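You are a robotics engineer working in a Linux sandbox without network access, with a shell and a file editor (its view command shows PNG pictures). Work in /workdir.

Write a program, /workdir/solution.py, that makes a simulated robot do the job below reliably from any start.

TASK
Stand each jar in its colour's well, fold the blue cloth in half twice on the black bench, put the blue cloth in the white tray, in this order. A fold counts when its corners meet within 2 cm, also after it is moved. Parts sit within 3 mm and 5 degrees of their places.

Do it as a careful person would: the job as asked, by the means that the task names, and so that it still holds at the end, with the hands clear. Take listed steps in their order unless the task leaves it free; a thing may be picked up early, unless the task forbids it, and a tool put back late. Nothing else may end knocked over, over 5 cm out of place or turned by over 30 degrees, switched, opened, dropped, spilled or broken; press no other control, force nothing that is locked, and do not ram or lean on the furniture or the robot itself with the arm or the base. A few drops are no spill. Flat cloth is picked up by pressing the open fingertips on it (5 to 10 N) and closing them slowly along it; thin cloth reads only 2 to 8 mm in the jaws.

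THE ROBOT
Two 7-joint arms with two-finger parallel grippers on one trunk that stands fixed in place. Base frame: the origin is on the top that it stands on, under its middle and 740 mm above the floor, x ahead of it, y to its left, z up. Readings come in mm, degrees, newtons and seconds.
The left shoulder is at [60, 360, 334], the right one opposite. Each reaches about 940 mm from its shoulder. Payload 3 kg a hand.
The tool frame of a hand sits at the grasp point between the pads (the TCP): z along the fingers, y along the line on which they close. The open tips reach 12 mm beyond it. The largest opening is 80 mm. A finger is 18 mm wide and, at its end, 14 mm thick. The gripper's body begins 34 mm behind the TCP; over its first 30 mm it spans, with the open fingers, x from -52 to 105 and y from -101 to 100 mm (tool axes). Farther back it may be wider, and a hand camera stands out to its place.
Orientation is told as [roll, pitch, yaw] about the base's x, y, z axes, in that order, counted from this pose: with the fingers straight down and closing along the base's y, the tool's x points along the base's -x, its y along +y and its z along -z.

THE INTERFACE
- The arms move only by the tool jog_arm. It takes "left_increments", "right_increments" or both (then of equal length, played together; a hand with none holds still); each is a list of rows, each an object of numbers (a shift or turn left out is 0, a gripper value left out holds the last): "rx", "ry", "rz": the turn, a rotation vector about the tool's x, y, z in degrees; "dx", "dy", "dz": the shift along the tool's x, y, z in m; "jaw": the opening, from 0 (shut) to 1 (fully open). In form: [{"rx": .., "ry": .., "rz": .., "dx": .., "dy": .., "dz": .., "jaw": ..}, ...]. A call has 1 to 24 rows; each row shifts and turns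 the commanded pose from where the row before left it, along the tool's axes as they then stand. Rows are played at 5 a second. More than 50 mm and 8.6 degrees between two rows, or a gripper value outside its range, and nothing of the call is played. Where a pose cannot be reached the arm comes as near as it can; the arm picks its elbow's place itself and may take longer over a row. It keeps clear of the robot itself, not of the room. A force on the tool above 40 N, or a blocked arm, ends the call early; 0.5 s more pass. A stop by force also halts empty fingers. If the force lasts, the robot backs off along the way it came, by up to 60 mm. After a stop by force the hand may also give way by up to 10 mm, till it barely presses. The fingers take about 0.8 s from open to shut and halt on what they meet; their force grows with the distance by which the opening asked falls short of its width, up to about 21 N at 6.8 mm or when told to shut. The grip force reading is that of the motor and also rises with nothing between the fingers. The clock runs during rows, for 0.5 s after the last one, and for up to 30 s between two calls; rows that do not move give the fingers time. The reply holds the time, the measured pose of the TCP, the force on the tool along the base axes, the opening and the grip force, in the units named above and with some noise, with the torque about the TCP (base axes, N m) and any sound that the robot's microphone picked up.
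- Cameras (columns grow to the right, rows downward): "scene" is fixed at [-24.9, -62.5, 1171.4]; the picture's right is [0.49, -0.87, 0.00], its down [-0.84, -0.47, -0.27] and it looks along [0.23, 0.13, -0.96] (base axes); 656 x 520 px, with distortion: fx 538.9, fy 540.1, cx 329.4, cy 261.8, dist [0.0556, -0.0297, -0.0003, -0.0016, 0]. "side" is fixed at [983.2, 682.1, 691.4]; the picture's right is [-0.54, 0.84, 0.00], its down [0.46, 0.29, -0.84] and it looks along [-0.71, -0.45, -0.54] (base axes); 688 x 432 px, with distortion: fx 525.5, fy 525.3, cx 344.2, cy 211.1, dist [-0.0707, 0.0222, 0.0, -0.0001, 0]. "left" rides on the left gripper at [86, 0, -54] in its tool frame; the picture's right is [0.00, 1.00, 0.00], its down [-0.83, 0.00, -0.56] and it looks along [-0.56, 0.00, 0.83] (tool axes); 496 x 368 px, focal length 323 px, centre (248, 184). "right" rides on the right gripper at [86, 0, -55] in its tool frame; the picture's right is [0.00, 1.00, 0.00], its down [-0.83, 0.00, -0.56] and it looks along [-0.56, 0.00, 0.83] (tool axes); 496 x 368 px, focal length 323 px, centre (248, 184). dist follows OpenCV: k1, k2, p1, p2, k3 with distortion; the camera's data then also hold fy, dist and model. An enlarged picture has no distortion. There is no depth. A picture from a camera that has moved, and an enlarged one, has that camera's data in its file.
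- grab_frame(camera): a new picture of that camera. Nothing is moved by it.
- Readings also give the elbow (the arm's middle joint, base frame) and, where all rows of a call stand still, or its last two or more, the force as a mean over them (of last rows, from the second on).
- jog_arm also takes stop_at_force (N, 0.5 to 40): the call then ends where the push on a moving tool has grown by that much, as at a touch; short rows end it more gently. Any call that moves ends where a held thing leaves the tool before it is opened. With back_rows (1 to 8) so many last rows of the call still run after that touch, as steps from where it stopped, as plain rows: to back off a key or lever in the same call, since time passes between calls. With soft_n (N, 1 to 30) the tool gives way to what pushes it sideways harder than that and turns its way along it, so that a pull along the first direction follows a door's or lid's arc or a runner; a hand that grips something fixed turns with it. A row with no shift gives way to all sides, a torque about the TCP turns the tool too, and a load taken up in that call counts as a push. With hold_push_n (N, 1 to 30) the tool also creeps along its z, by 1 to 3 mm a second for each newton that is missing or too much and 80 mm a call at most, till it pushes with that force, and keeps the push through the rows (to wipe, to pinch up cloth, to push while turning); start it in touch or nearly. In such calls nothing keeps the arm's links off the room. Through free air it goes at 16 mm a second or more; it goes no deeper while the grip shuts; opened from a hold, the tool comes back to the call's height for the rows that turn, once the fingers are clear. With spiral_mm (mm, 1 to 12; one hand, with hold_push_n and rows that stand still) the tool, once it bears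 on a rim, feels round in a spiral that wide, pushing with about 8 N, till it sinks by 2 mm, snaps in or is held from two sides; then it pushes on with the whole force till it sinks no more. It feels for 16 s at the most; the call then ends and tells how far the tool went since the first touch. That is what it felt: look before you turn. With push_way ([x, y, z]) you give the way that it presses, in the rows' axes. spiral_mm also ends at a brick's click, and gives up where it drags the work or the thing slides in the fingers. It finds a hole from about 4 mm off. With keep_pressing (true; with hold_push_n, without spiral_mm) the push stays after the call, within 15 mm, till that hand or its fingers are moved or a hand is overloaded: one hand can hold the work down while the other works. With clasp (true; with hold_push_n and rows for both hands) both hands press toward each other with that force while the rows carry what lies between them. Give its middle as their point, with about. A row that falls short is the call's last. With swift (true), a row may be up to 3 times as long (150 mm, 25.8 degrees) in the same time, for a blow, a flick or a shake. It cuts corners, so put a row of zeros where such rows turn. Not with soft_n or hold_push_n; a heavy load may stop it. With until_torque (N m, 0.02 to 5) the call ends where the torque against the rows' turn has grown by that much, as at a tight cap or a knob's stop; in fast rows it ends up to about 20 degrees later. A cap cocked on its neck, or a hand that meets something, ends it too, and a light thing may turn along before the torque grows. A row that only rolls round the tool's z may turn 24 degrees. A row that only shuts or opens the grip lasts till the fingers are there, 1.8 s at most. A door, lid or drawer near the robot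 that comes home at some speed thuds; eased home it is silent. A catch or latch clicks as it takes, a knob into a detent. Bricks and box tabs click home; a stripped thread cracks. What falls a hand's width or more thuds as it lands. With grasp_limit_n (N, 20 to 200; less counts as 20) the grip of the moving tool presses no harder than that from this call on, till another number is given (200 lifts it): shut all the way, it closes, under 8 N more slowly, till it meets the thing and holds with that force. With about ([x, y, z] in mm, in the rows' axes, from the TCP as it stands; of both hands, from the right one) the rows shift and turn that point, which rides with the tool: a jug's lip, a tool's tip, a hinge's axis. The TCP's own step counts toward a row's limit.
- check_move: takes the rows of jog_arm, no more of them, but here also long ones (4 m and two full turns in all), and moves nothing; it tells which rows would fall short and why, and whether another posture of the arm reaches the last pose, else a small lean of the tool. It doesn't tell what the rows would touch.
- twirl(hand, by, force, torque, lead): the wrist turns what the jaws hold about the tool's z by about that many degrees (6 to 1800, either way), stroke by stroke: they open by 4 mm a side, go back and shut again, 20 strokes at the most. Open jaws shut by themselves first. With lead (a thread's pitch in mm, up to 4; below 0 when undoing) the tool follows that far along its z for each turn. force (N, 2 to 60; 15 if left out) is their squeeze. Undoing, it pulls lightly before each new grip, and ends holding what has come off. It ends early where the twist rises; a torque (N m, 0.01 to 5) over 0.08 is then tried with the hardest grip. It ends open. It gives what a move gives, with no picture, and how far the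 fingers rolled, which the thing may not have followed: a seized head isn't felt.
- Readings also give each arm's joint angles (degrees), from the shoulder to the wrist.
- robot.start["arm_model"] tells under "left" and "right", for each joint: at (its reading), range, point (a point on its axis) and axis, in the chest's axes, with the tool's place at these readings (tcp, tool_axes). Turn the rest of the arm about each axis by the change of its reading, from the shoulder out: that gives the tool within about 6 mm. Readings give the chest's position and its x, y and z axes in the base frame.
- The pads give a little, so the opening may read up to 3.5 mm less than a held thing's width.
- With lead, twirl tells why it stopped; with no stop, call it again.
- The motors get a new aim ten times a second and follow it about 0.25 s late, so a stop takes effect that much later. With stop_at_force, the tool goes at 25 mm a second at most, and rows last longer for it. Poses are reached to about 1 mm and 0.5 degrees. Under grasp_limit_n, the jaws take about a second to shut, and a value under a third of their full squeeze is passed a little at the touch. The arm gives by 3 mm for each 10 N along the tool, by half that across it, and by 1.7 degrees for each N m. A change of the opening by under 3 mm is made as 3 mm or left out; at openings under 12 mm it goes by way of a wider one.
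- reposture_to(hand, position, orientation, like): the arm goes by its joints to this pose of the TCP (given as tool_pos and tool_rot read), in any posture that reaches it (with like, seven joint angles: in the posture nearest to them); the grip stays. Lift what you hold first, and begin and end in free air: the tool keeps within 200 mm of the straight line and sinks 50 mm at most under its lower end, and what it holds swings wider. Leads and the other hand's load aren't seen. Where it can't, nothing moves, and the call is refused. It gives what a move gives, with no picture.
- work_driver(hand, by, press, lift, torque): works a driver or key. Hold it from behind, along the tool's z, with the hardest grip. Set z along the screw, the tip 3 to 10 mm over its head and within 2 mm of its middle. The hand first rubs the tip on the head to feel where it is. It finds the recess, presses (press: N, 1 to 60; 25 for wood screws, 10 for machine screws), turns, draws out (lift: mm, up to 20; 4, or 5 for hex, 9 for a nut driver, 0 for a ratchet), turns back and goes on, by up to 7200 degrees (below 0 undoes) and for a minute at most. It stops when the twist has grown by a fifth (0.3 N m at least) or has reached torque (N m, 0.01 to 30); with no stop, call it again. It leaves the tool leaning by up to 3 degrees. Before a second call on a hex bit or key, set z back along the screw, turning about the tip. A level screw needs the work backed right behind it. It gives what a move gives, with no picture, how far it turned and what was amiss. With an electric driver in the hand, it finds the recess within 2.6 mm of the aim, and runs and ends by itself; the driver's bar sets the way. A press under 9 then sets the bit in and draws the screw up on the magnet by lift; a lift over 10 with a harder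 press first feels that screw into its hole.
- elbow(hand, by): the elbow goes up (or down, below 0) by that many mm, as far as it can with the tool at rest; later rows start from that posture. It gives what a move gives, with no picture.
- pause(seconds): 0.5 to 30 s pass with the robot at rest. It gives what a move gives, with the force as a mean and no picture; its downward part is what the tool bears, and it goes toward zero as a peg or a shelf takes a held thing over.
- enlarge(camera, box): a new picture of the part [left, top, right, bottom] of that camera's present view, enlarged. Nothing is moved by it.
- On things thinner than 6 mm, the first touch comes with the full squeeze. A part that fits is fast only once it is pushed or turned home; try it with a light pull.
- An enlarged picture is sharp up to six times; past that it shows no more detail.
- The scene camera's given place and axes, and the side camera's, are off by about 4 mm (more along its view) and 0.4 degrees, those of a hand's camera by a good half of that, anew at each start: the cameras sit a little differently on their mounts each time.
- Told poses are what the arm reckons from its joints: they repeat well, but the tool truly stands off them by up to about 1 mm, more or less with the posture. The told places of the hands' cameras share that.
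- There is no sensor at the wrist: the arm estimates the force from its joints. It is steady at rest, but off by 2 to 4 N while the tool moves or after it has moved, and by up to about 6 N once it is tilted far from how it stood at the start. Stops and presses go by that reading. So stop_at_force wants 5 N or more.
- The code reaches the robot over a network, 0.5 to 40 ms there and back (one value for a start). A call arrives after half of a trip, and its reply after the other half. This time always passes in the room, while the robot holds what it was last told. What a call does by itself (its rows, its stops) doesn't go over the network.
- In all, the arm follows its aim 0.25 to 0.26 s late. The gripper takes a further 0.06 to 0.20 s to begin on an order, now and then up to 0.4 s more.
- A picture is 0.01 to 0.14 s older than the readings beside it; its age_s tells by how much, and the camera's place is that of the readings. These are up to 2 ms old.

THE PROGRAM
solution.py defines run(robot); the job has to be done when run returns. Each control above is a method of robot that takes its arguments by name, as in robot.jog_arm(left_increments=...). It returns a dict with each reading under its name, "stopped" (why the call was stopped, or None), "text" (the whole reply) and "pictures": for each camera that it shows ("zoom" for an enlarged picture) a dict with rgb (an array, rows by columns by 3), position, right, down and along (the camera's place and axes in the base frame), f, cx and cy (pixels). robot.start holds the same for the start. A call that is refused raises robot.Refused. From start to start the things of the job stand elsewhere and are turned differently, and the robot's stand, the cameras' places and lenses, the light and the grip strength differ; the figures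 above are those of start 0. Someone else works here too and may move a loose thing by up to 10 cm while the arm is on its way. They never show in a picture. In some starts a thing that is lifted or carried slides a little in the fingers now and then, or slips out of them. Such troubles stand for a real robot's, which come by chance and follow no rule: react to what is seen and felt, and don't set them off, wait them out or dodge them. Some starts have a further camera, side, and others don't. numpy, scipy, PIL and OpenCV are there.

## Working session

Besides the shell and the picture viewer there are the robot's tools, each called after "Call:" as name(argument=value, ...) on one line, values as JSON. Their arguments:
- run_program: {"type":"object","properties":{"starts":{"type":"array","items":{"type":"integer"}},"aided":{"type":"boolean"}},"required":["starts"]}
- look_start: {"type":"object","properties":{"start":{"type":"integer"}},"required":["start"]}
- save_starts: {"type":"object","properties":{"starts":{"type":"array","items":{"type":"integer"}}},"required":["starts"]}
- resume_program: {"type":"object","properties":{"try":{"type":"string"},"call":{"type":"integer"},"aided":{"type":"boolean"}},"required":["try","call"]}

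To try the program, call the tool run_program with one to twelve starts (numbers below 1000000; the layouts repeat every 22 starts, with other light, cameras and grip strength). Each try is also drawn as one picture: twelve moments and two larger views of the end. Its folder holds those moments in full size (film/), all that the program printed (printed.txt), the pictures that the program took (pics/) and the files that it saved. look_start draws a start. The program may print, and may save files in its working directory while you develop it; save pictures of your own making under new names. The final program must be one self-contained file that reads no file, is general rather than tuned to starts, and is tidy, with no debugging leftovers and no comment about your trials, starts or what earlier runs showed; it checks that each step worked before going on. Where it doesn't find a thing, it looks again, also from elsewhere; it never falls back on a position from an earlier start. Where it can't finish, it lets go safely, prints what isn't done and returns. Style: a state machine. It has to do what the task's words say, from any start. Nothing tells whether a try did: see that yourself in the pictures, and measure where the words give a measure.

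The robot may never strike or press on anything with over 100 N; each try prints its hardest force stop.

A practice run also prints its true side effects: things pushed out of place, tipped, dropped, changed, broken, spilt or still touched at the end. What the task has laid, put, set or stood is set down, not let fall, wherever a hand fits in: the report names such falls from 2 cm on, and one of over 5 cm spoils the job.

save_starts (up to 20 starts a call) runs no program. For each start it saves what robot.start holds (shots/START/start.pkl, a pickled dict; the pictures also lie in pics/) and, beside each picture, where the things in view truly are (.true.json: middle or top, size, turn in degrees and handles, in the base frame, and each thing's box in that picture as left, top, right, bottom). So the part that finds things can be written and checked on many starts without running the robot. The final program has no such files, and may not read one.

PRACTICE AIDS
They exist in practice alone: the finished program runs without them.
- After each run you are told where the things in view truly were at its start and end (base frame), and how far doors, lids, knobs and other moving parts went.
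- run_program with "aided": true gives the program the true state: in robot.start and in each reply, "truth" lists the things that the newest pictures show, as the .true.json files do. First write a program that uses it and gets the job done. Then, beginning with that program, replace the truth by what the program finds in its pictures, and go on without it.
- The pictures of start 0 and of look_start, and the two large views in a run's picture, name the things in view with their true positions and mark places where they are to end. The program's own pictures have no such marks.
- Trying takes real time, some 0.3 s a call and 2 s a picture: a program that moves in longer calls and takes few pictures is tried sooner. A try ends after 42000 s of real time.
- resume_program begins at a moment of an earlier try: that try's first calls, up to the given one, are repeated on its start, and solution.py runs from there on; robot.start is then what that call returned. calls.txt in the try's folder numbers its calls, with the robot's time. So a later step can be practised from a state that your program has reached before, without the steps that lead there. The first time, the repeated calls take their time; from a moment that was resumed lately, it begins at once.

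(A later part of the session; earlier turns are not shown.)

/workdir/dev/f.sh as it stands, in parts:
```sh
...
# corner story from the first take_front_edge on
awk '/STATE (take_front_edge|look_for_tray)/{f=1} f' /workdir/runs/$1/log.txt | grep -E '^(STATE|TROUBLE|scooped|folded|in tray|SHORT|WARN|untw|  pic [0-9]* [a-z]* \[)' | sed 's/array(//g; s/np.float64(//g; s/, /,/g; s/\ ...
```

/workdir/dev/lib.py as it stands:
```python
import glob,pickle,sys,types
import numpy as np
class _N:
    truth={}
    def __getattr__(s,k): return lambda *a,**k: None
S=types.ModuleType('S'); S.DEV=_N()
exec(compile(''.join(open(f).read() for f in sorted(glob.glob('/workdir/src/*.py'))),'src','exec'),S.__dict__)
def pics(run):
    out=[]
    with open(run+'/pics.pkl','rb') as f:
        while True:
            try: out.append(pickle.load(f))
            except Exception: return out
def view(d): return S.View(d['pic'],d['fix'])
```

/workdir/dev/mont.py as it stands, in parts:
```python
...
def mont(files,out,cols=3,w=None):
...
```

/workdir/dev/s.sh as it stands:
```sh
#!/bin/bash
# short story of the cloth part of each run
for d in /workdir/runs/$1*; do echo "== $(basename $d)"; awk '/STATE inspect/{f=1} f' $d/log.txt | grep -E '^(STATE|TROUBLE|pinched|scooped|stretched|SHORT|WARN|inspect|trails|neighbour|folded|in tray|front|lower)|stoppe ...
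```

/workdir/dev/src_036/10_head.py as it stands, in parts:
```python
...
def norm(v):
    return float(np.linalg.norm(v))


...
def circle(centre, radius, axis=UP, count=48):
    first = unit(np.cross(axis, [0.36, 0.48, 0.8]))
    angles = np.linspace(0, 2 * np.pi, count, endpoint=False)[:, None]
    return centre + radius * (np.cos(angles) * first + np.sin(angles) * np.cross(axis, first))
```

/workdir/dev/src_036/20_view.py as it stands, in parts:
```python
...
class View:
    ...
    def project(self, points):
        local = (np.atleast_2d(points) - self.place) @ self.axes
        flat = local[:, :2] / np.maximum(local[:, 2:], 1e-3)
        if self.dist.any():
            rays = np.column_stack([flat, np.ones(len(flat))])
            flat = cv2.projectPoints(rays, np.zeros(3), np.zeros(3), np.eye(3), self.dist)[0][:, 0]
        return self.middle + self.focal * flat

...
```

```bash
cd /workdir; ls runs | tail -14; for s in 3 4 5 6 8; do dev/s.sh 038_start$s 170; done
```

```text
036_start1
037_start1
038_start0
038_start1
038_start10
038_start11
038_start2
038_start3
038_start4
038_start5
038_start6
038_start7
038_start8
038_start9
== 038_start3
 >inspect inspect 260.6 True 39 False 20
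>pick_up pinched left [261.5 119.6 15.4] 0 6.9 2.7
>draw_out
>take_tail trails 313.2 pinched right [400.6 31. 12.3] 108 7.7 6.7
>lay_in stretched 229.7 258.4
>take_neighbour inspect 144.4 True 25 True 34 neighbour [404.7 61. ] 139.0 pinched right [378.6 57.5 12.3] 63 2.1 2.1
>draw_out
>take_tail trails 260.3 pinched left [312.7 -36.8 13.6] -75 2.2 2.2
>draw_out
>take_tail trails 348.2 pinched right [370.2 2.9 12.3] 124 5.4 3.2
>lay_in stretched 257.0 288.7
>take_neighbour inspect 299.4 True 10 False 49 neighbour [422.5 73. ] 155.5 pinched right [393.5 72.4 13.2] 66 2.6 2.6
>draw_out
>take_tail trails 323.4 pinched left [299.9 -28.4 12.3] -137 3.8 3.8
>lay_in stretched 251.5 287.7
>take_neighbour inspect 303.4 False 5 False 64 neighbour [497.3 -33.8] 226.1 pinched left [471.2 -18.5 12.6] -149 2.1 2.1
>lay_in stretched 204.7 232.3
>take_neighbour inspect 223.9 True 6 True 56 neighbour [495.3 121.5] 190.5
>draw_out WARN untwist refused it found no way there; nothing moved
>take_tail trails 378.9 pinched right [375.5 -19.8 12.3] 98 2.4 2.4
>lay_in stretched 280.8 325.4
>take_neighbour inspect 402.9 False 177 False 46 neighbour [458. 5.2] 238.2 pinched right [430.7 -4.9 14.8] 145 0.0 0.0 t399.4 STOP 2 (right hand): the held thing left th
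>lay_in stretched 199.8 246.8
>take_neighbour inspect 282.5 True 28 False 37 neighbour [463.4 -94.4] 157.6
>draw_out
>take_tail trails 286.6 pinched left [353.3 -5.4 12.3] -58 0.0 0.0 pinched left [369.2 -3.4 11.5] -69 3.5 3.4
>draw_out 

== 038_start4
 >inspect inspect 161.2 False 17 False 24
>pick_up pinched left [226.6 99.4 15. ] -99 7.9 3.6
>draw_out
>take_tail trails 258.3 pinched right [483.3 42. 12.3] 124 0.0 0.0 pinched right [473.6 42. 11.5] 115 2.9 2.5
>draw_out
>take_tail trails 358.2 pinched left [438.8 18.9 12.3] -65 4.3 2.2
>lay_in stretched 281.5 330.1
>take_neighbour inspect 411.4 False 142 False 44 neighbour [426.4 -66.6] 157.1 pinched left [398.2 -63.7 12.3] -68 0.0 0.0 pinched left [411.3 -51.4 11.5] -62 7.2 2.9
>draw_out
>take_tail trails 177.6 pinched right [400.6 125.7 12.3] 47 3.6 2.2
>draw_out
>take_tail trails 335.8 pinched left [403.3 -26.4 12.3] -160 4.7 1.8
>lay_in stretched 231.7 296.9
>take_neighbour inspect 279.7 False 3 False 77 neighbour [542.4 -18.4] 274.2 pinched left [514.7 -7.5 12.3] -142 11.9 1.8
>lay_in stretched 248.4 286.2
>take_neighbour inspect 312.4 True 14 False 62
>inspect inspect 312.5 True 13 False 62
>pick_up WARN posture left 16 t371.3 STOP 9 (left hand): passed its limit at 40 N pinched left [288.5 146.9 13. ] -62 2.9 2.9
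>draw_out
>take_tail trails 348.6 pinched right [255.9 10.5 13.7] 72 5.8 2.5
>lay_in stretched 286.7 341.4
>take_neighbour inspect 316.2 True 17 False 55 neighbour [471.6 103.9] 195.0 pinched right [441.7 101. 12.3] 57 11.9 2.5
>draw_out
>take_tail trails 259.2 pinched left [383.9 -29.2 17.1] -10 14.8 14.0
>draw_out
>take_tail trails 389.0 pinched right [341.7 -95.3 13.1] 114 0.0 0.0 pinched right [327.1 -90.7 13. ] 104 3.2 3.2
>draw_out 

== 038_start5
 >inspect inspect 219.8 False 32 False 23
>pick_up pinched left [267.3 102.5 14.3] -135 5.3 5.3
>draw_out
>take_tail trails 302.8 pinched right [390.9 -13.2 12.8] 57 5.3 2.3
>draw_out
>take_tail trails 271.0 pinched left [351.8 -19.8 16.9] -77 4.9 4.9
>draw_out
>take_tail trails 276.8 pinched right [355. 34.5 12.3] 141 6.5 2.5
>draw_out
>take_tail trails 384.6 pinched left [415.5 23.2 12.3] -50 4.4 2.5
>lay_in stretched 282.7 327.1 WARN posture left 92
>take_neighbour inspect 286.5 False 72 False 54 neighbour [493.2 24. ] 261.8 pinched left [465.5 32.3 13. ] -136 1.7 1.7
>lay_in stretched 242.1 293.3
>take_neighbour inspect 276.5 True 25 False 45 neighbour [493.4 83.7] 199.1
>draw_out
>take_tail trails 283.5 pinched right [402.7 5.5 12.3] 65 0.0 0.0 pinched right [422.2 -1.9 11.5] 112 2.5 2.5
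>draw_out
>take_tail trails 313.9 pinched left [360.2 -35.4 12.3] -161 2.5 2.5
>lay_in stretched 228.9 232.8
>take_neighbour inspect 281.9 True 7 True 64 neighbour [ 496.4 -121.6] 205.5 pinched left [ 470.3 -107.7 12.3] -90 0.0 0.0 pinched left [ 469. -102.4 11.5] -88 6.1 2.7
>draw_out
>take_tail trails 279.5 pinched right [359.2 6.9 12.3] 67 2.1 1.9
>draw_out
>take_tail trails 367.3 pinched left [367.9 23.5 12.3] -95 3.8 2.5
>lay_in stretched 284.1 331.7 WARN posture left 89 WARN posture left 89
>take_neighbour 

== 038_start6
 >inspect inspect 168.3 False 12 False 20
>pick_up pinched left [234.2 175.6 13.9] -91 8.8 4.5
>draw_out WARN untwist refused it found no way there; nothing moved
>take_tail trails 175.7 pinched right [429.5 115.4 12.3] 84 5.2 4.2
>draw_out
>take_tail trails 291.2 pinched left [419.1 9.5 12.3] -114 6.6 6.6
>draw_out WARN untwist refused it found no way there; nothing moved
>take_tail trails 275.4 pinched right [437.6 12.5 12.3] 17 7.0 3.8
>draw_out
>take_tail trails 258.0 pinched left [450.9 -29.6 12.3] -93 1.8 1.8
>draw_out
>take_tail trails 345.2 pinched right [427. -7.1 12.3] 131 2.8 1.8
>lay_in stretched 268.4 315.5
>take_neighbour inspect 267.4 False 5 False 71 neighbour [508.9 20.5] 262.6 pinched right [483.8 11.7 12.3] 145 2.8 2.8
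>lay_in stretched 242.9 277.7
>take_neighbour inspect 317.5 True 8 True 69
>inspect inspect 318.0 False 10 True 69
>pick_up pinched right [ 309.1 -116.1 12.3] 106 4.9 3.1
>draw_out
>take_tail trails 368.2 pinched left [344.9 20.2 12.3] -135 4.5 4.2
>lay_in stretched 285.4 320.8
>take_neighbour inspect 312.2 False 11 False 61 neighbour [483.3 -42. ] 215.8 pinched left [461.7 -43.3 12.3] -64 1.8 1.8
>draw_out
>take_tail trails 363.3 pinched right [273.2 -20.7 15.9] 68 3.1 3.1
>lay_in t466.5 STOP 10 (left hand): the held thing left the tool stretched 308.3 390.9 TROUBLE the cloth has slipped out
>recover
>draw_out
>take_tail trails 317.4 pinched left [385.7 -34.4 12.3] -112 3.5 3.1
>lay_in stretched 226.0 259.9
>take_neighbour 

== 038_start8
 >inspect inspect 262.8 True 34 False 20
>pick_up pinched left [285.5 151.2 14. ] -77 4.9 4.7
>draw_out
>take_tail trails 271.8 pinched right [435.8 26.5 12.3] 47 5.1 4.7
>draw_out
>take_tail trails 374.8 pinched left [395.9 82.5 12.3] -130 4.3 2.3
>draw_out
>take_tail trails 337.5 pinched right [400.9 3.8 12.3] 141 7.7 6.4
>lay_in stretched 253.8 293.6
>take_neighbour inspect 423.3 False 7 False 39 neighbour [ 429.3 -197.8] 380.7
>draw_out
>take_tail trails 378.6 pinched right [437.1 -19.7 12.3] 156 5.2 2.3
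>lay_in stretched 282.4 312.9
>take_neighbour inspect 272.8 False 10 False 62 neighbour [495.7 22.9] 249.5 pinched right [474. 6.1 12.3] 148 0.0 0.0 pinched right [468.7 11.2 11.5] 150 2.9 2.9
>lay_in stretched 230.6 256.3
>take_neighbour inspect 278.2 True 2 True 57 neighbour [ 466.9 -134.9] 162.1
>draw_out
>take_tail trails 334.8 pinched left [442.9 -8.5 12.3] -161 0.0 0.0 pinched left [442.7 -6.6 11.5] -164 2.1 2.1
>lay_in stretched 256.8 286.5
>take_neighbour inspect 253.1 True 5 True 64 neighbour [495.4 -33.5] 222.4 pinched left [470.6 -16.2 12.3] -162 3.4 3.0
>lay_in stretched 203.5 234.7
>take_neighbour inspect 278.2 True 4 True 64
>inspect inspect 276.7 True 4 True 66
>pick_up pinched right [ 420.6 -127.8 12.3] 80 3.9 1.6
>draw_out
>take_tail trails 272.2 pinched left [356.3 -26.4 17.6] -68 8.5 7.9
>draw_out 
```

```bash
cd /workdir; grep -v '^  pic' runs/038_start0/log.txt | grep -v '^  t' | sed 's/array(//g; s/np.float64(//g' | cut -c1-150 | sed -n 1,70p
```

```text
STATE survey
survey ['green', 'purple', 'yellow', 'red'] ['green', 'yellow', 'red', 'purple'] set()
STATE calibrate
fix right [-0.2 -1.1  1.8 -0.2 -0.2  0.1] 4
untwisted right [-28.6, -11.6, -0.7, 121.5, 0.0, 70.7, -29.4] [-29.167613379577798, 0, 0, 135, 0, 45, -29.167613379577798]
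fix left [ 0.7  0.2  1.9 -0.1  0.  -0. ] 4
STATE choose_jar
STATE approach_jar
STATE grasp_jar
grasp purple [458.  -19.1] [458.3 -17.6] False
STATE carry_jar
STATE seat_jar
seat purple [ 195.3 -211.1] [ 195.3 -210.6] [-0.2 -0.4]
STATE release_jar
released purple {'purple'} {'green': [329.7, -68.6]), 'yellow': [ 219.7, -320.4]), 'red': [305.5,  79.5])} {'rough paste jar': ([196.0, -211.0, 28.0],
STATE choose_jar
STATE approach_jar
STATE grasp_jar
grasp green [329.8 -70. ] [330.2 -68.8] False
STATE carry_jar
STATE seat_jar
seat green [195.8 -30.9] [195.6 -30.3] [0.2 0.4]
STATE release_jar
released green {'green', 'purple'} {'yellow': [ 219.7, -320.4]), 'red': [305.5,  79.5])} {'rough paste jar': ([196.0, -211.0, 28.0], 0), 'coarse paste
STATE choose_jar
STATE approach_jar
STATE grasp_jar
grasp red [305.8  76.9] [306.1  78.1] False
STATE carry_jar
STATE seat_jar
seat red [ 194.8 -151.6] [ 195.7 -150.7] [0.1 0.2]
STATE release_jar
released red {'green', 'purple', 'red'} {'yellow': [ 219.7, -320.4])} {'rough paste jar': ([196.0, -211.0, 28.0], 0), 'coarse paste jar': ([196.0, -15
STATE choose_jar
STATE approach_jar
   check left hand would fall short: row 4, 5, 6, 7, 8 (row 4: the arm would meet the other arm; short by 22.0 mm and 2.0 degrees; no clear posture re
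   check left hand would fall short: row 4, 5, 6, 7, 8 (row 4: the arm would meet the other arm; short by 22.0 mm and 4.0 degrees; no clear posture re
   check left hand would fall short: row 4, 5, 6, 7, 8 (row 4: the arm would meet the other arm; short by 22.0 mm and 0.0 degrees; no clear posture re
   check left hand would fall short: row 4, 5, 6, 7, 8 (row 4: the arm would meet the other arm; short by 29.0 mm and 8.0 degrees; no clear posture re
   check left hand would fall short: row 4, 5, 6 (row 4: the arm would meet the other arm; short by 22.0 mm and 2.0 degrees; another posture of the ar
   check left hand would fall short: row 4, 5, 6, 7, 8 (row 4: the arm would meet the other arm; short by 31.0 mm and 11.0 degrees; no clear posture r
   check left hand would fall short: row 4, 5, 6, 7, 8 (row 4: the arm would meet the other arm; short by 32.0 mm and 15.0 degrees; no clear posture r
   check left hand would fall short: row 4, 5, 6 (row 4: the arm would meet the other arm; short by 22.0 mm and 4.0 degrees; another posture of the ar
   check left hand would fall short: row 4, 5, 6, 7, 8 (row 4: the arm would meet the other arm; short by 21.0 mm and 12.0 degrees; no clear posture r
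   check left hand would fall short: row 4, 5, 6, 7, 8 (row 4: the arm would meet the other arm; short by 18.0 mm and 12.0 degrees; no clear posture r
   check left hand would fall short: row 4, 5, 6 (row 4: the arm would meet the other arm; short by 22.0 mm and 7.0 degrees; another posture of the ar
   check left hand would fall short: row 4, 5, 6, 7 (row 4: the arm would meet the other arm; short by 19.0 mm and 5.0 degrees; another posture of the
   check left hand would fall short: row 4, 5, 6, 7, 8 (row 4: the arm would meet the other arm; short by 20.0 mm and 15.0 degrees; no clear posture r
TROUBLE no hand reaches the yellow jar
STATE recover
STATE survey
survey ['green', 'purple', 'yellow', 'red'] [] {'green', 'purple', 'red'}
STATE calibrate
STATE choose_jar
STATE survey
survey ['green', 'purple', 'yellow', 'red'] [] {'green', 'purple', 'red'}
STATE calibrate
STATE choose_jar
STATE survey
survey ['green', 'purple', 'yellow', 'red'] ['yellow'] {'green', 'purple', 'red'}
STATE calibrate
STATE choose_jar
STATE approach_jar
   check left hand would fall short: row 4, 5, 6, 7, 8 (row 4: the arm would meet the other arm; short by 49.0 mm and 8.0 degrees; no clear posture re
   check left hand would fall short: row 4, 5, 6, 7, 8 (row 4: the arm would meet the other arm; short by 47.0 mm and 7.0 degrees; no clear posture re
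   check left hand would fall short: row 4, 5, 6, 7, 8 (row 4: the arm would meet the other arm; short by 51.0 mm and 9.0 degrees; no clear posture re
   check left hand would fall short: row 4, 5, 6, 7, 8 (row 4: the arm would meet the other arm; short by 49.0 mm and 6.0 degrees; no clear posture re
   check left hand would fall short: row 4, 5, 6, 7, 8 (row 4: the arm would meet the other arm; short by 50.0 mm and 10.0 degrees; another posture of
   check left hand would fall short: row 4, 5, 6, 7, 8 (row 4: the arm would meet the other arm; short by 49.0 mm and 5.0 degrees; no clear posture re
   check left hand would fall short: row 4, 5, 6, 7, 8 (row 4: the arm would meet the other arm; short by 47.0 mm and 11.0 degrees; another posture of
```

```bash
cd /workdir; cat dev/w2.py; for s in 1 7 9 10 11; do dev/s.sh 038_start$s 150 | awk '/take_front_edge/{exit} 1'; done
```

```text
# w2.py RUNPREFIX COLS W starts STATE[,STATE] [which] : the k-th picture(s) taken in these states
import sys; sys.path.insert(0,'/workdir/dev')
import cv2,re
from lib import *; from mont import mont
a=sys.argv[1:]; ims=[]
want={x.split(':')[0]:[int(k) for k in x.split(':')[1:]] or [0] for x in a[4].split(',')}
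for s in a[3].split(','):
    d=glob.glob(f'/workdir/runs/{a[0]}_start{s}')[0]; P=pics(d); st=None; n=0
    for l in open(d+'/log.txt'):
        if l.startswith('STATE'): st=l.split()[1]; n=0
        m=re.match(r'  pic (\d+)',l)
        if m:
            if n in want.get(st,[]):
                k=int(m[1]); p=P[k]; im=p['pic']['rgb'][...,::-1].copy(); v=view(p)
                for t in p['truth'] or []:
                    if 'cloth' in t['name']:
                        for j,c in enumerate(v.project(np.array(t['own_corners']))):
                            if abs(c).max()<2000:
                                cv2.circle(im,tuple(map(int,c)),3,(0,0,255),-1); cv2.putText(im,str(j),(int(c[0])+5,int(c[1])-3),0,0.6,(0,255,255),2)
                if p['cam']=='side': im=im[20:330,60:478]
                cv2.putText(im,f"s{s} {k} {st}",(4,20),0,0.6,(0,255,0),2); ims.append(cv2.resize(im,(496,368)))
            n+=1
mont(ims,'/workdir/view/m.png',int(a[1]),int(a[2]))
== 038_start1
 >inspect inspect 280.5 True 70 False 22
>pick_up pinched left [310.6 93.7 12.3] -122 6.1 5.2
>draw_out
>take_tail trails 321.8 pinched right [382. -26.7 12.3] 59 2.3 2.3
>draw_out
>take_tail trails 395.5 pinched left [336.8 34.4 12.3] -113 4.8 2.5
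>lay_in stretched 300.9 349.7
>take_neighbour inspect 276.5 False 14 False 65 neighbour [486.7 2.9] 251.6 pinched left [461.2 10.5 12.9] -158 1.9 1.9
>lay_in stretched 232.6 259.6
>take_neighbour inspect 273.3 True 3 True 62
>inspect inspect 276.2 True 3 True 62
>pick_up pinched left [441.7 131.5 12.3] -89 1.7 1.7
>draw_out
>take_tail trails 311.3 pinched right [399.3 30.2 12.3] 107 6.3 2.9
>lay_in stretched 229.4 269.9
>take_neighbour inspect 272.6 False 6 False 46 neighbour [454.4 -69.9] 273.3 pinched right [427.7 -74.1 12.3] 124 12.8 2.5
>lay_in stretched 256.7 295.6
>take_neighbour inspect 318.5 True 8 True 68
>inspect inspect 320.3 True 8 True 68
== 038_start7
 >inspect inspect 262.7 True 29 False 20
>pick_up t135.5 STOP 8 (left hand): passed its limit at 40 N pinched left [287.2 141.5 13.1] -83 3.6 3.5
>draw_out
>take_tail trails 153.9 pinched right [405.3 129.5 12.3] 102 3.7 2.6
>draw_out
>take_tail trails 343.7 pinched left [367.2 -9.4 12.3] -129 5.5 2.8
>lay_in stretched 254.2 275.9
>take_neighbour inspect 316.0 True 7 True 85
>inspect inspect 315.2 True 6 True 87
== 038_start9
 >inspect inspect 250.6 True 37 False 19
>pick_up pinched left [299.9 153.2 13.9] -90 6.2 4.6
>draw_out
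>take_tail trails 223.0 pinched right [372.9 69.2 12.3] 51 5.5 2.1
>draw_out
>take_tail trails 387.7 pinched left [406. 28.3 12.3] -45 1.6 1.6
>lay_in stretched 288.8 307.6
>take_neighbour inspect 315.8 True 8 True 88
>inspect inspect 314.2 True 7 True 89
== 038_start10
 >inspect inspect 230.6 False 22 False 21
>pick_up pinched left [382.4 79.8 12.3] -59 14.1 3.9
>draw_out
>take_tail trails 262.3 pinched right [420.1 32.2 12.3] 56 5.7 2.4
>draw_out
>take_tail trails 337.1 pinched left [317.6 1.5 12.3] -143 6.0 2.1
>lay_in stretched 273.9 283.8
>take_neighbour inspect 317.2 True 6 True 69
>inspect inspect 317.8 True 6 True 70
== 038_start11
 >inspect inspect 235.7 True 30 False 20
>pick_up WARN posture left 15 pinched left [286.3 162.2 12.3] -124 4.9 4.8
>draw_out
>take_tail trails 320.5 pinched right [315.9 -14.4 12.8] 130 4.5 2.6
>draw_out
>take_tail trails 357.9 pinched left [462.7 21.6 15.9] -96 4.2 4.2
>lay_in stretched 288.3 331.8
>take_neighbour inspect 413.5 False 136 False 44 neighbour [451.2 46.5] 250.7 pinched left [422. 51.6 12.3] -137 2.0 2.0
>lay_in stretched 232.3 248.1
>take_neighbour inspect 313.5 True 4 True 67
>inspect inspect 313.4 True 5 True 67
```

```bash
cd /workdir; python3 dev/w2.py 038 6 330 1,3,4,5,6,8 take_neighbour:0
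```

```text
(no output)
```

View /workdir/view/m.png

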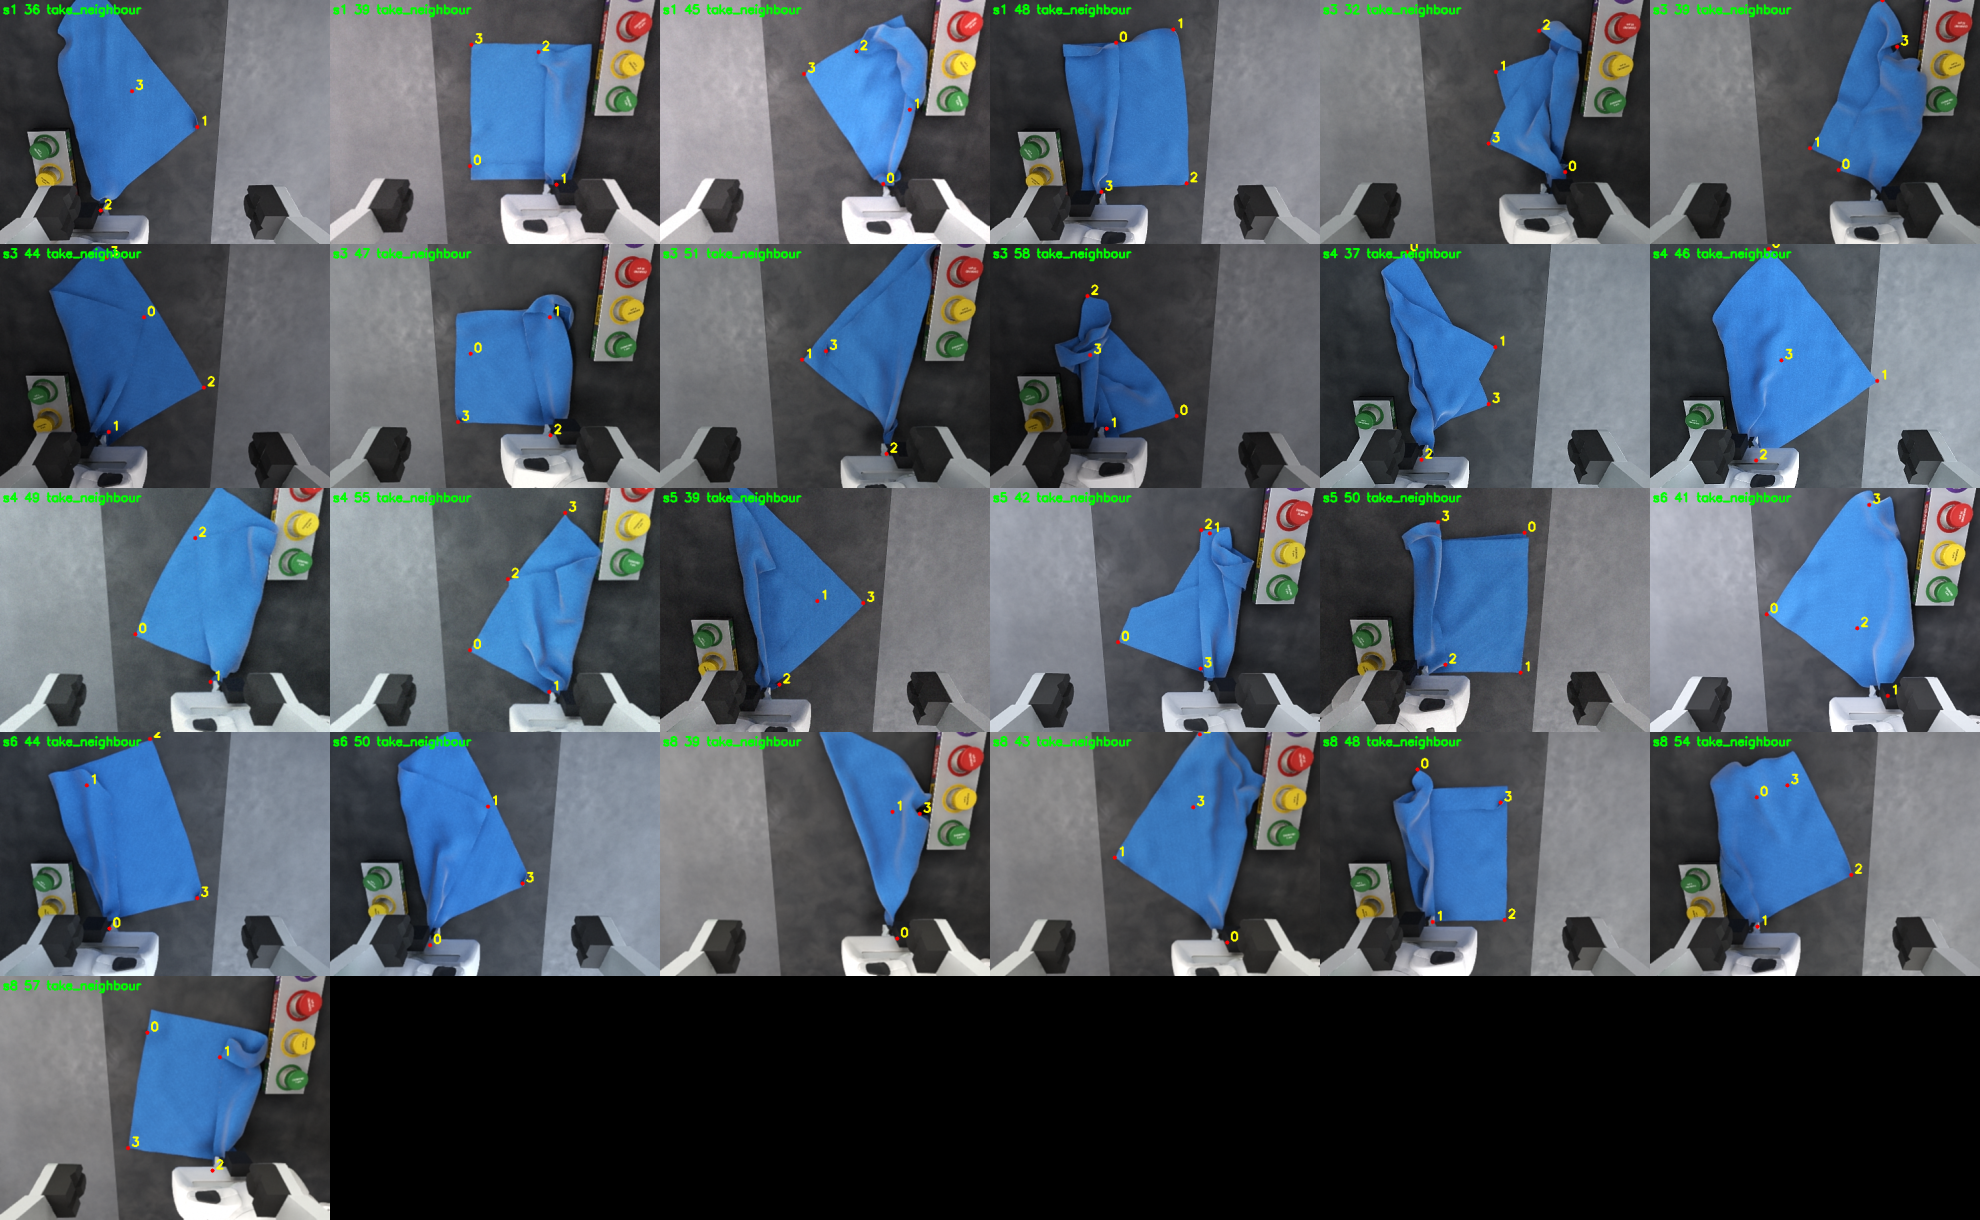

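```bash
cd /workdir; python3 - <<'EOF'
import sys; sys.path.insert(0,'/workdir/dev')
import cv2,re,glob,numpy as np
from lib import *; from mont import mont
ims=[]
for s in range(1,12):
    d=f'/workdir/runs/038_start{s}'; P=pics(d); st=None
    for l in open(d+'/log.txt'):
        if l.startswith('STATE'): st=l.split()[1]
        if l.startswith('stretched'): sp=float(l.split()[2])
        m=re.match(r'  pic (\d+) side',l)
        if m and st=='lay_in':
            k=int(m[1]); p=P[k]; im=p['pic']['rgb'][...,::-1].copy(); v=view(p)
            for t in p['truth'] or []:
                if 'cloth' in t['name']:
                    for j,c in enumerate(v.project(np.array(t['own_corners']))):
                        cv2.circle(im,tuple(map(int,c)),2,(0,0,255),-1); cv2.putText(im,str(j),(int(c[0])+5,int(c[1])-3),0,0.4,(0,255,255),1)
            c=v.project([455,15,170])[0].astype(int)
            im=im[max(c[1]-115,0):c[1]+115,max(c[0]-115,0):c[0]+115]; im=cv2.resize(im,(400,400),interpolation=cv2.INTER_CUBIC)
            cv2.putText(im,f"s{s} {k} {sp:.0f}",(4,20),0,0.7,(0,255,0),2); ims.append(im)
print(len(ims)); mont(ims,'/workdir/view/m.png',6,310)
EOF
```

```text
34
```

View /workdir/view/m.png

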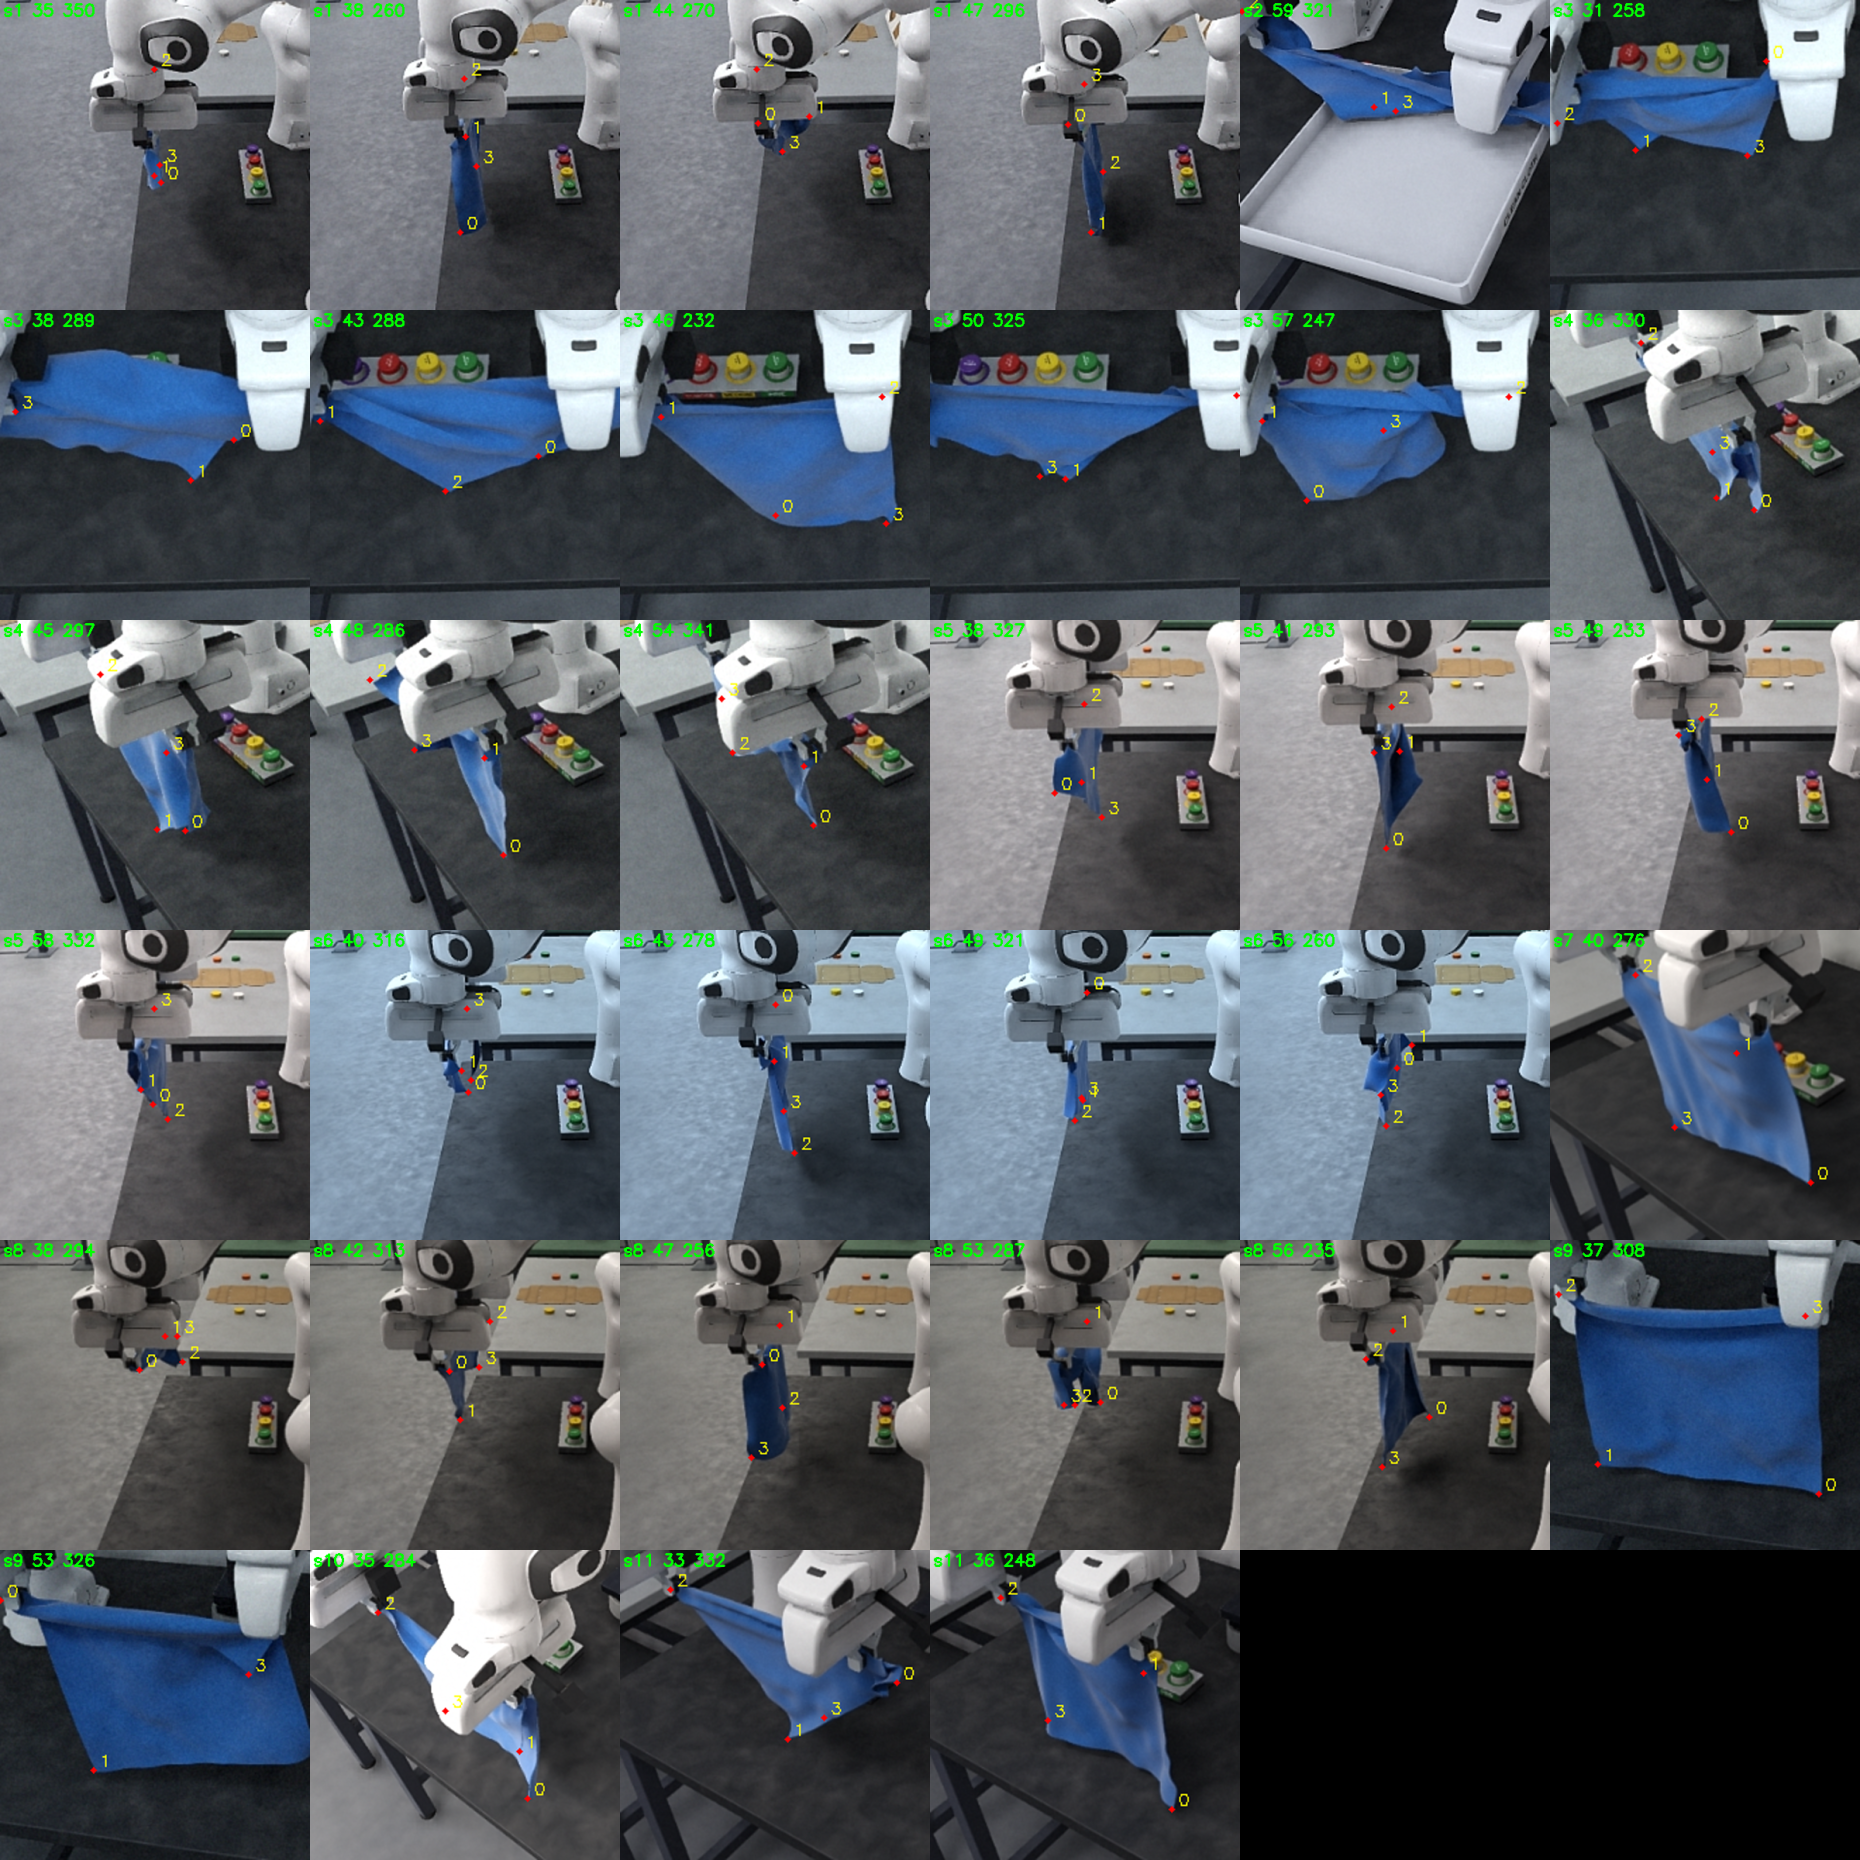

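```bash
cd /workdir; python3 - <<'EOF'
import sys; sys.path.insert(0,'/workdir/dev')
import re,glob,numpy as np
from lib import *
for s in range(1,12):
    if s==2: continue
    d=f'/workdir/runs/038_start{s}'; P=pics(d); L=open(d+'/log.txt').read().splitlines()
    for i,l in enumerate(L):
        if l.startswith('stretched'):
            t=[x for x in L[i-3:i+3] if x.startswith('  t')]
            F=[re.findall(r'F\[(-?\d+),(-?\d+),(-?\d+)\] o([\d.]+)',x) for x in t]
            k=[int(x.split()[1]) for x in L[i:i+6] if x.startswith('  pic')][0]; p=P[k]
            c=[x for x in p['truth'] or [] if 'cloth' in x['name']]
            txt=''
            if c:
                C=np.array(c[0]['own_corners'])
                for h in ('left','right'):
                    q=np.array(p['read'][h+'_tool_pos'])-[0,0,8]; j=np.linalg.norm(C-q,axis=1).argmin(); txt+=f' {h[0]}:{j}{np.round(C[j]-q).astype(int).tolist()}'
            print(s,k,[round(float(x)) for x in l.split()[1:]],'Fy',[(int(f[0][1]),int(f[1][1])) for f in F[-3:]],'o',F[-1][0][3],F[-1][1][3],txt)
EOF
```

```text
1 35 [301, 350] Fy [(-1, -1), (-4, 4), (-1, 3)] o 2.5 2.3  l:0[-30, 72, -44] r:2[0, -15, -7]
1 38 [233, 260] Fy [(0, 0), (-3, 2), (0, 0)] o 1.9 2.3  l:1[-16, -7, -18] r:2[0, -13, -8]
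1 44 [229, 270] Fy [(0, 0), (-4, 5), (-1, 3)] o 1.7 2.9  l:0[18, -18, 14] r:2[48, -74, -11]
1 47 [257, 296] Fy [(0, 1), (0, 1), (0, 0)] o 1.7 2.3  l:0[17, -26, 11] r:3[3, -6, -25]
3 31 [230, 258] Fy [(2, 0), (-2, 2), (1, 0)] o 2.7 4.2  l:0[-21, -42, 13] r:2[13, -23, -44]
3 38 [257, 289] Fy [(1, 0), (-2, 1), (0, 1)] o 2.2 3.2  l:0[2, -45, -88] r:3[-1, 6, -23]
3 43 [252, 288] Fy [(-1, 1), (-1, 2), (1, 0)] o 3.8 2.6  l:3[-16, 73, -53] r:1[17, 5, -16]
3 46 [205, 232] Fy [(0, 0), (-1, 2), (2, 0)] o 2.1 2.6  l:2[0, 18, -5] r:1[17, 10, -9]
3 50 [281, 325] Fy [(1, 0), (-3, 1), (-1, 1)] o 2.1 2.4  l:2[1, 18, -5] r:0[-31, -72, -52]
3 57 [200, 247] Fy [(-2, 0), (-1, 2), (1, 0)] o 2.1 2.4  l:2[2, 17, -5] r:1[18, -2, -13]
4 36 [282, 330] Fy [(-1, 0), (-2, 4), (0, 2)] o 2.2 2.5  l:0[21, 57, -74] r:2[-1, -25, 0]
4 45 [232, 297] Fy [(-1, 0), (-3, 3), (0, 1)] o 1.8 2.2  l:0[35, 38, -108] r:2[-14, -66, -54]
4 48 [248, 286] Fy [(0, -2), (-2, 2), (2, 0)] o 1.8 2.2  l:1[16, 7, -19] r:2[67, -4, -7]
4 54 [287, 341] Fy [(-1, 0), (-3, 5), (-2, 2)] o 2.9 2.5  l:1[15, 6, -17] r:3[-2, -35, -95]
5 38 [283, 327] Fy [(0, 1), (-3, 4), (-2, 4)] o 2.5 2.3  l:0[20, 81, -46] r:2[13, -13, -39]
5 41 [242, 293] Fy [(0, 1), (-3, 2), (0, 0)] o 1.7 2.3  l:3[19, -18, -26] r:2[16, -8, -38]
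5 49 [229, 233] Fy [(-1, 2), (-4, 3), (0, 1)] o 2.5 2.5  l:3[21, 18, 16] r:2[16, -5, -55]
5 58 [284, 332] Fy [(-1, -1), (-1, 2), (0, 0)] o 2.5 1.7  l:1[-11, 78, -22] r:3[13, -8, -26]
6 40 [268, 316] Fy [(0, 1), (-3, 2), (-1, 1)] o 1.8 1.8  l:1[-22, 19, -14] r:3[6, -40, -35]
6 43 [243, 278] Fy [(1, 1), (0, 1), (1, -1)] o 1.8 2.4  l:1[-24, -3, -15] r:0[1, -13, -7]
6 49 [285, 321] Fy [(0, 0), (0, 1), (0, -1)] o 3.5 3.1  l:2[-2, 53, -97] r:0[-1, -24, 10]Traceback (most recent call last):
  File "<stdin>", line 11, in <module>
IndexError: list index out of range
```

```bash
cd /workdir; python3 dev/w2.py 038 7 280 1,3,5,8,7 take_tail:0
```

```text
(no output)
```

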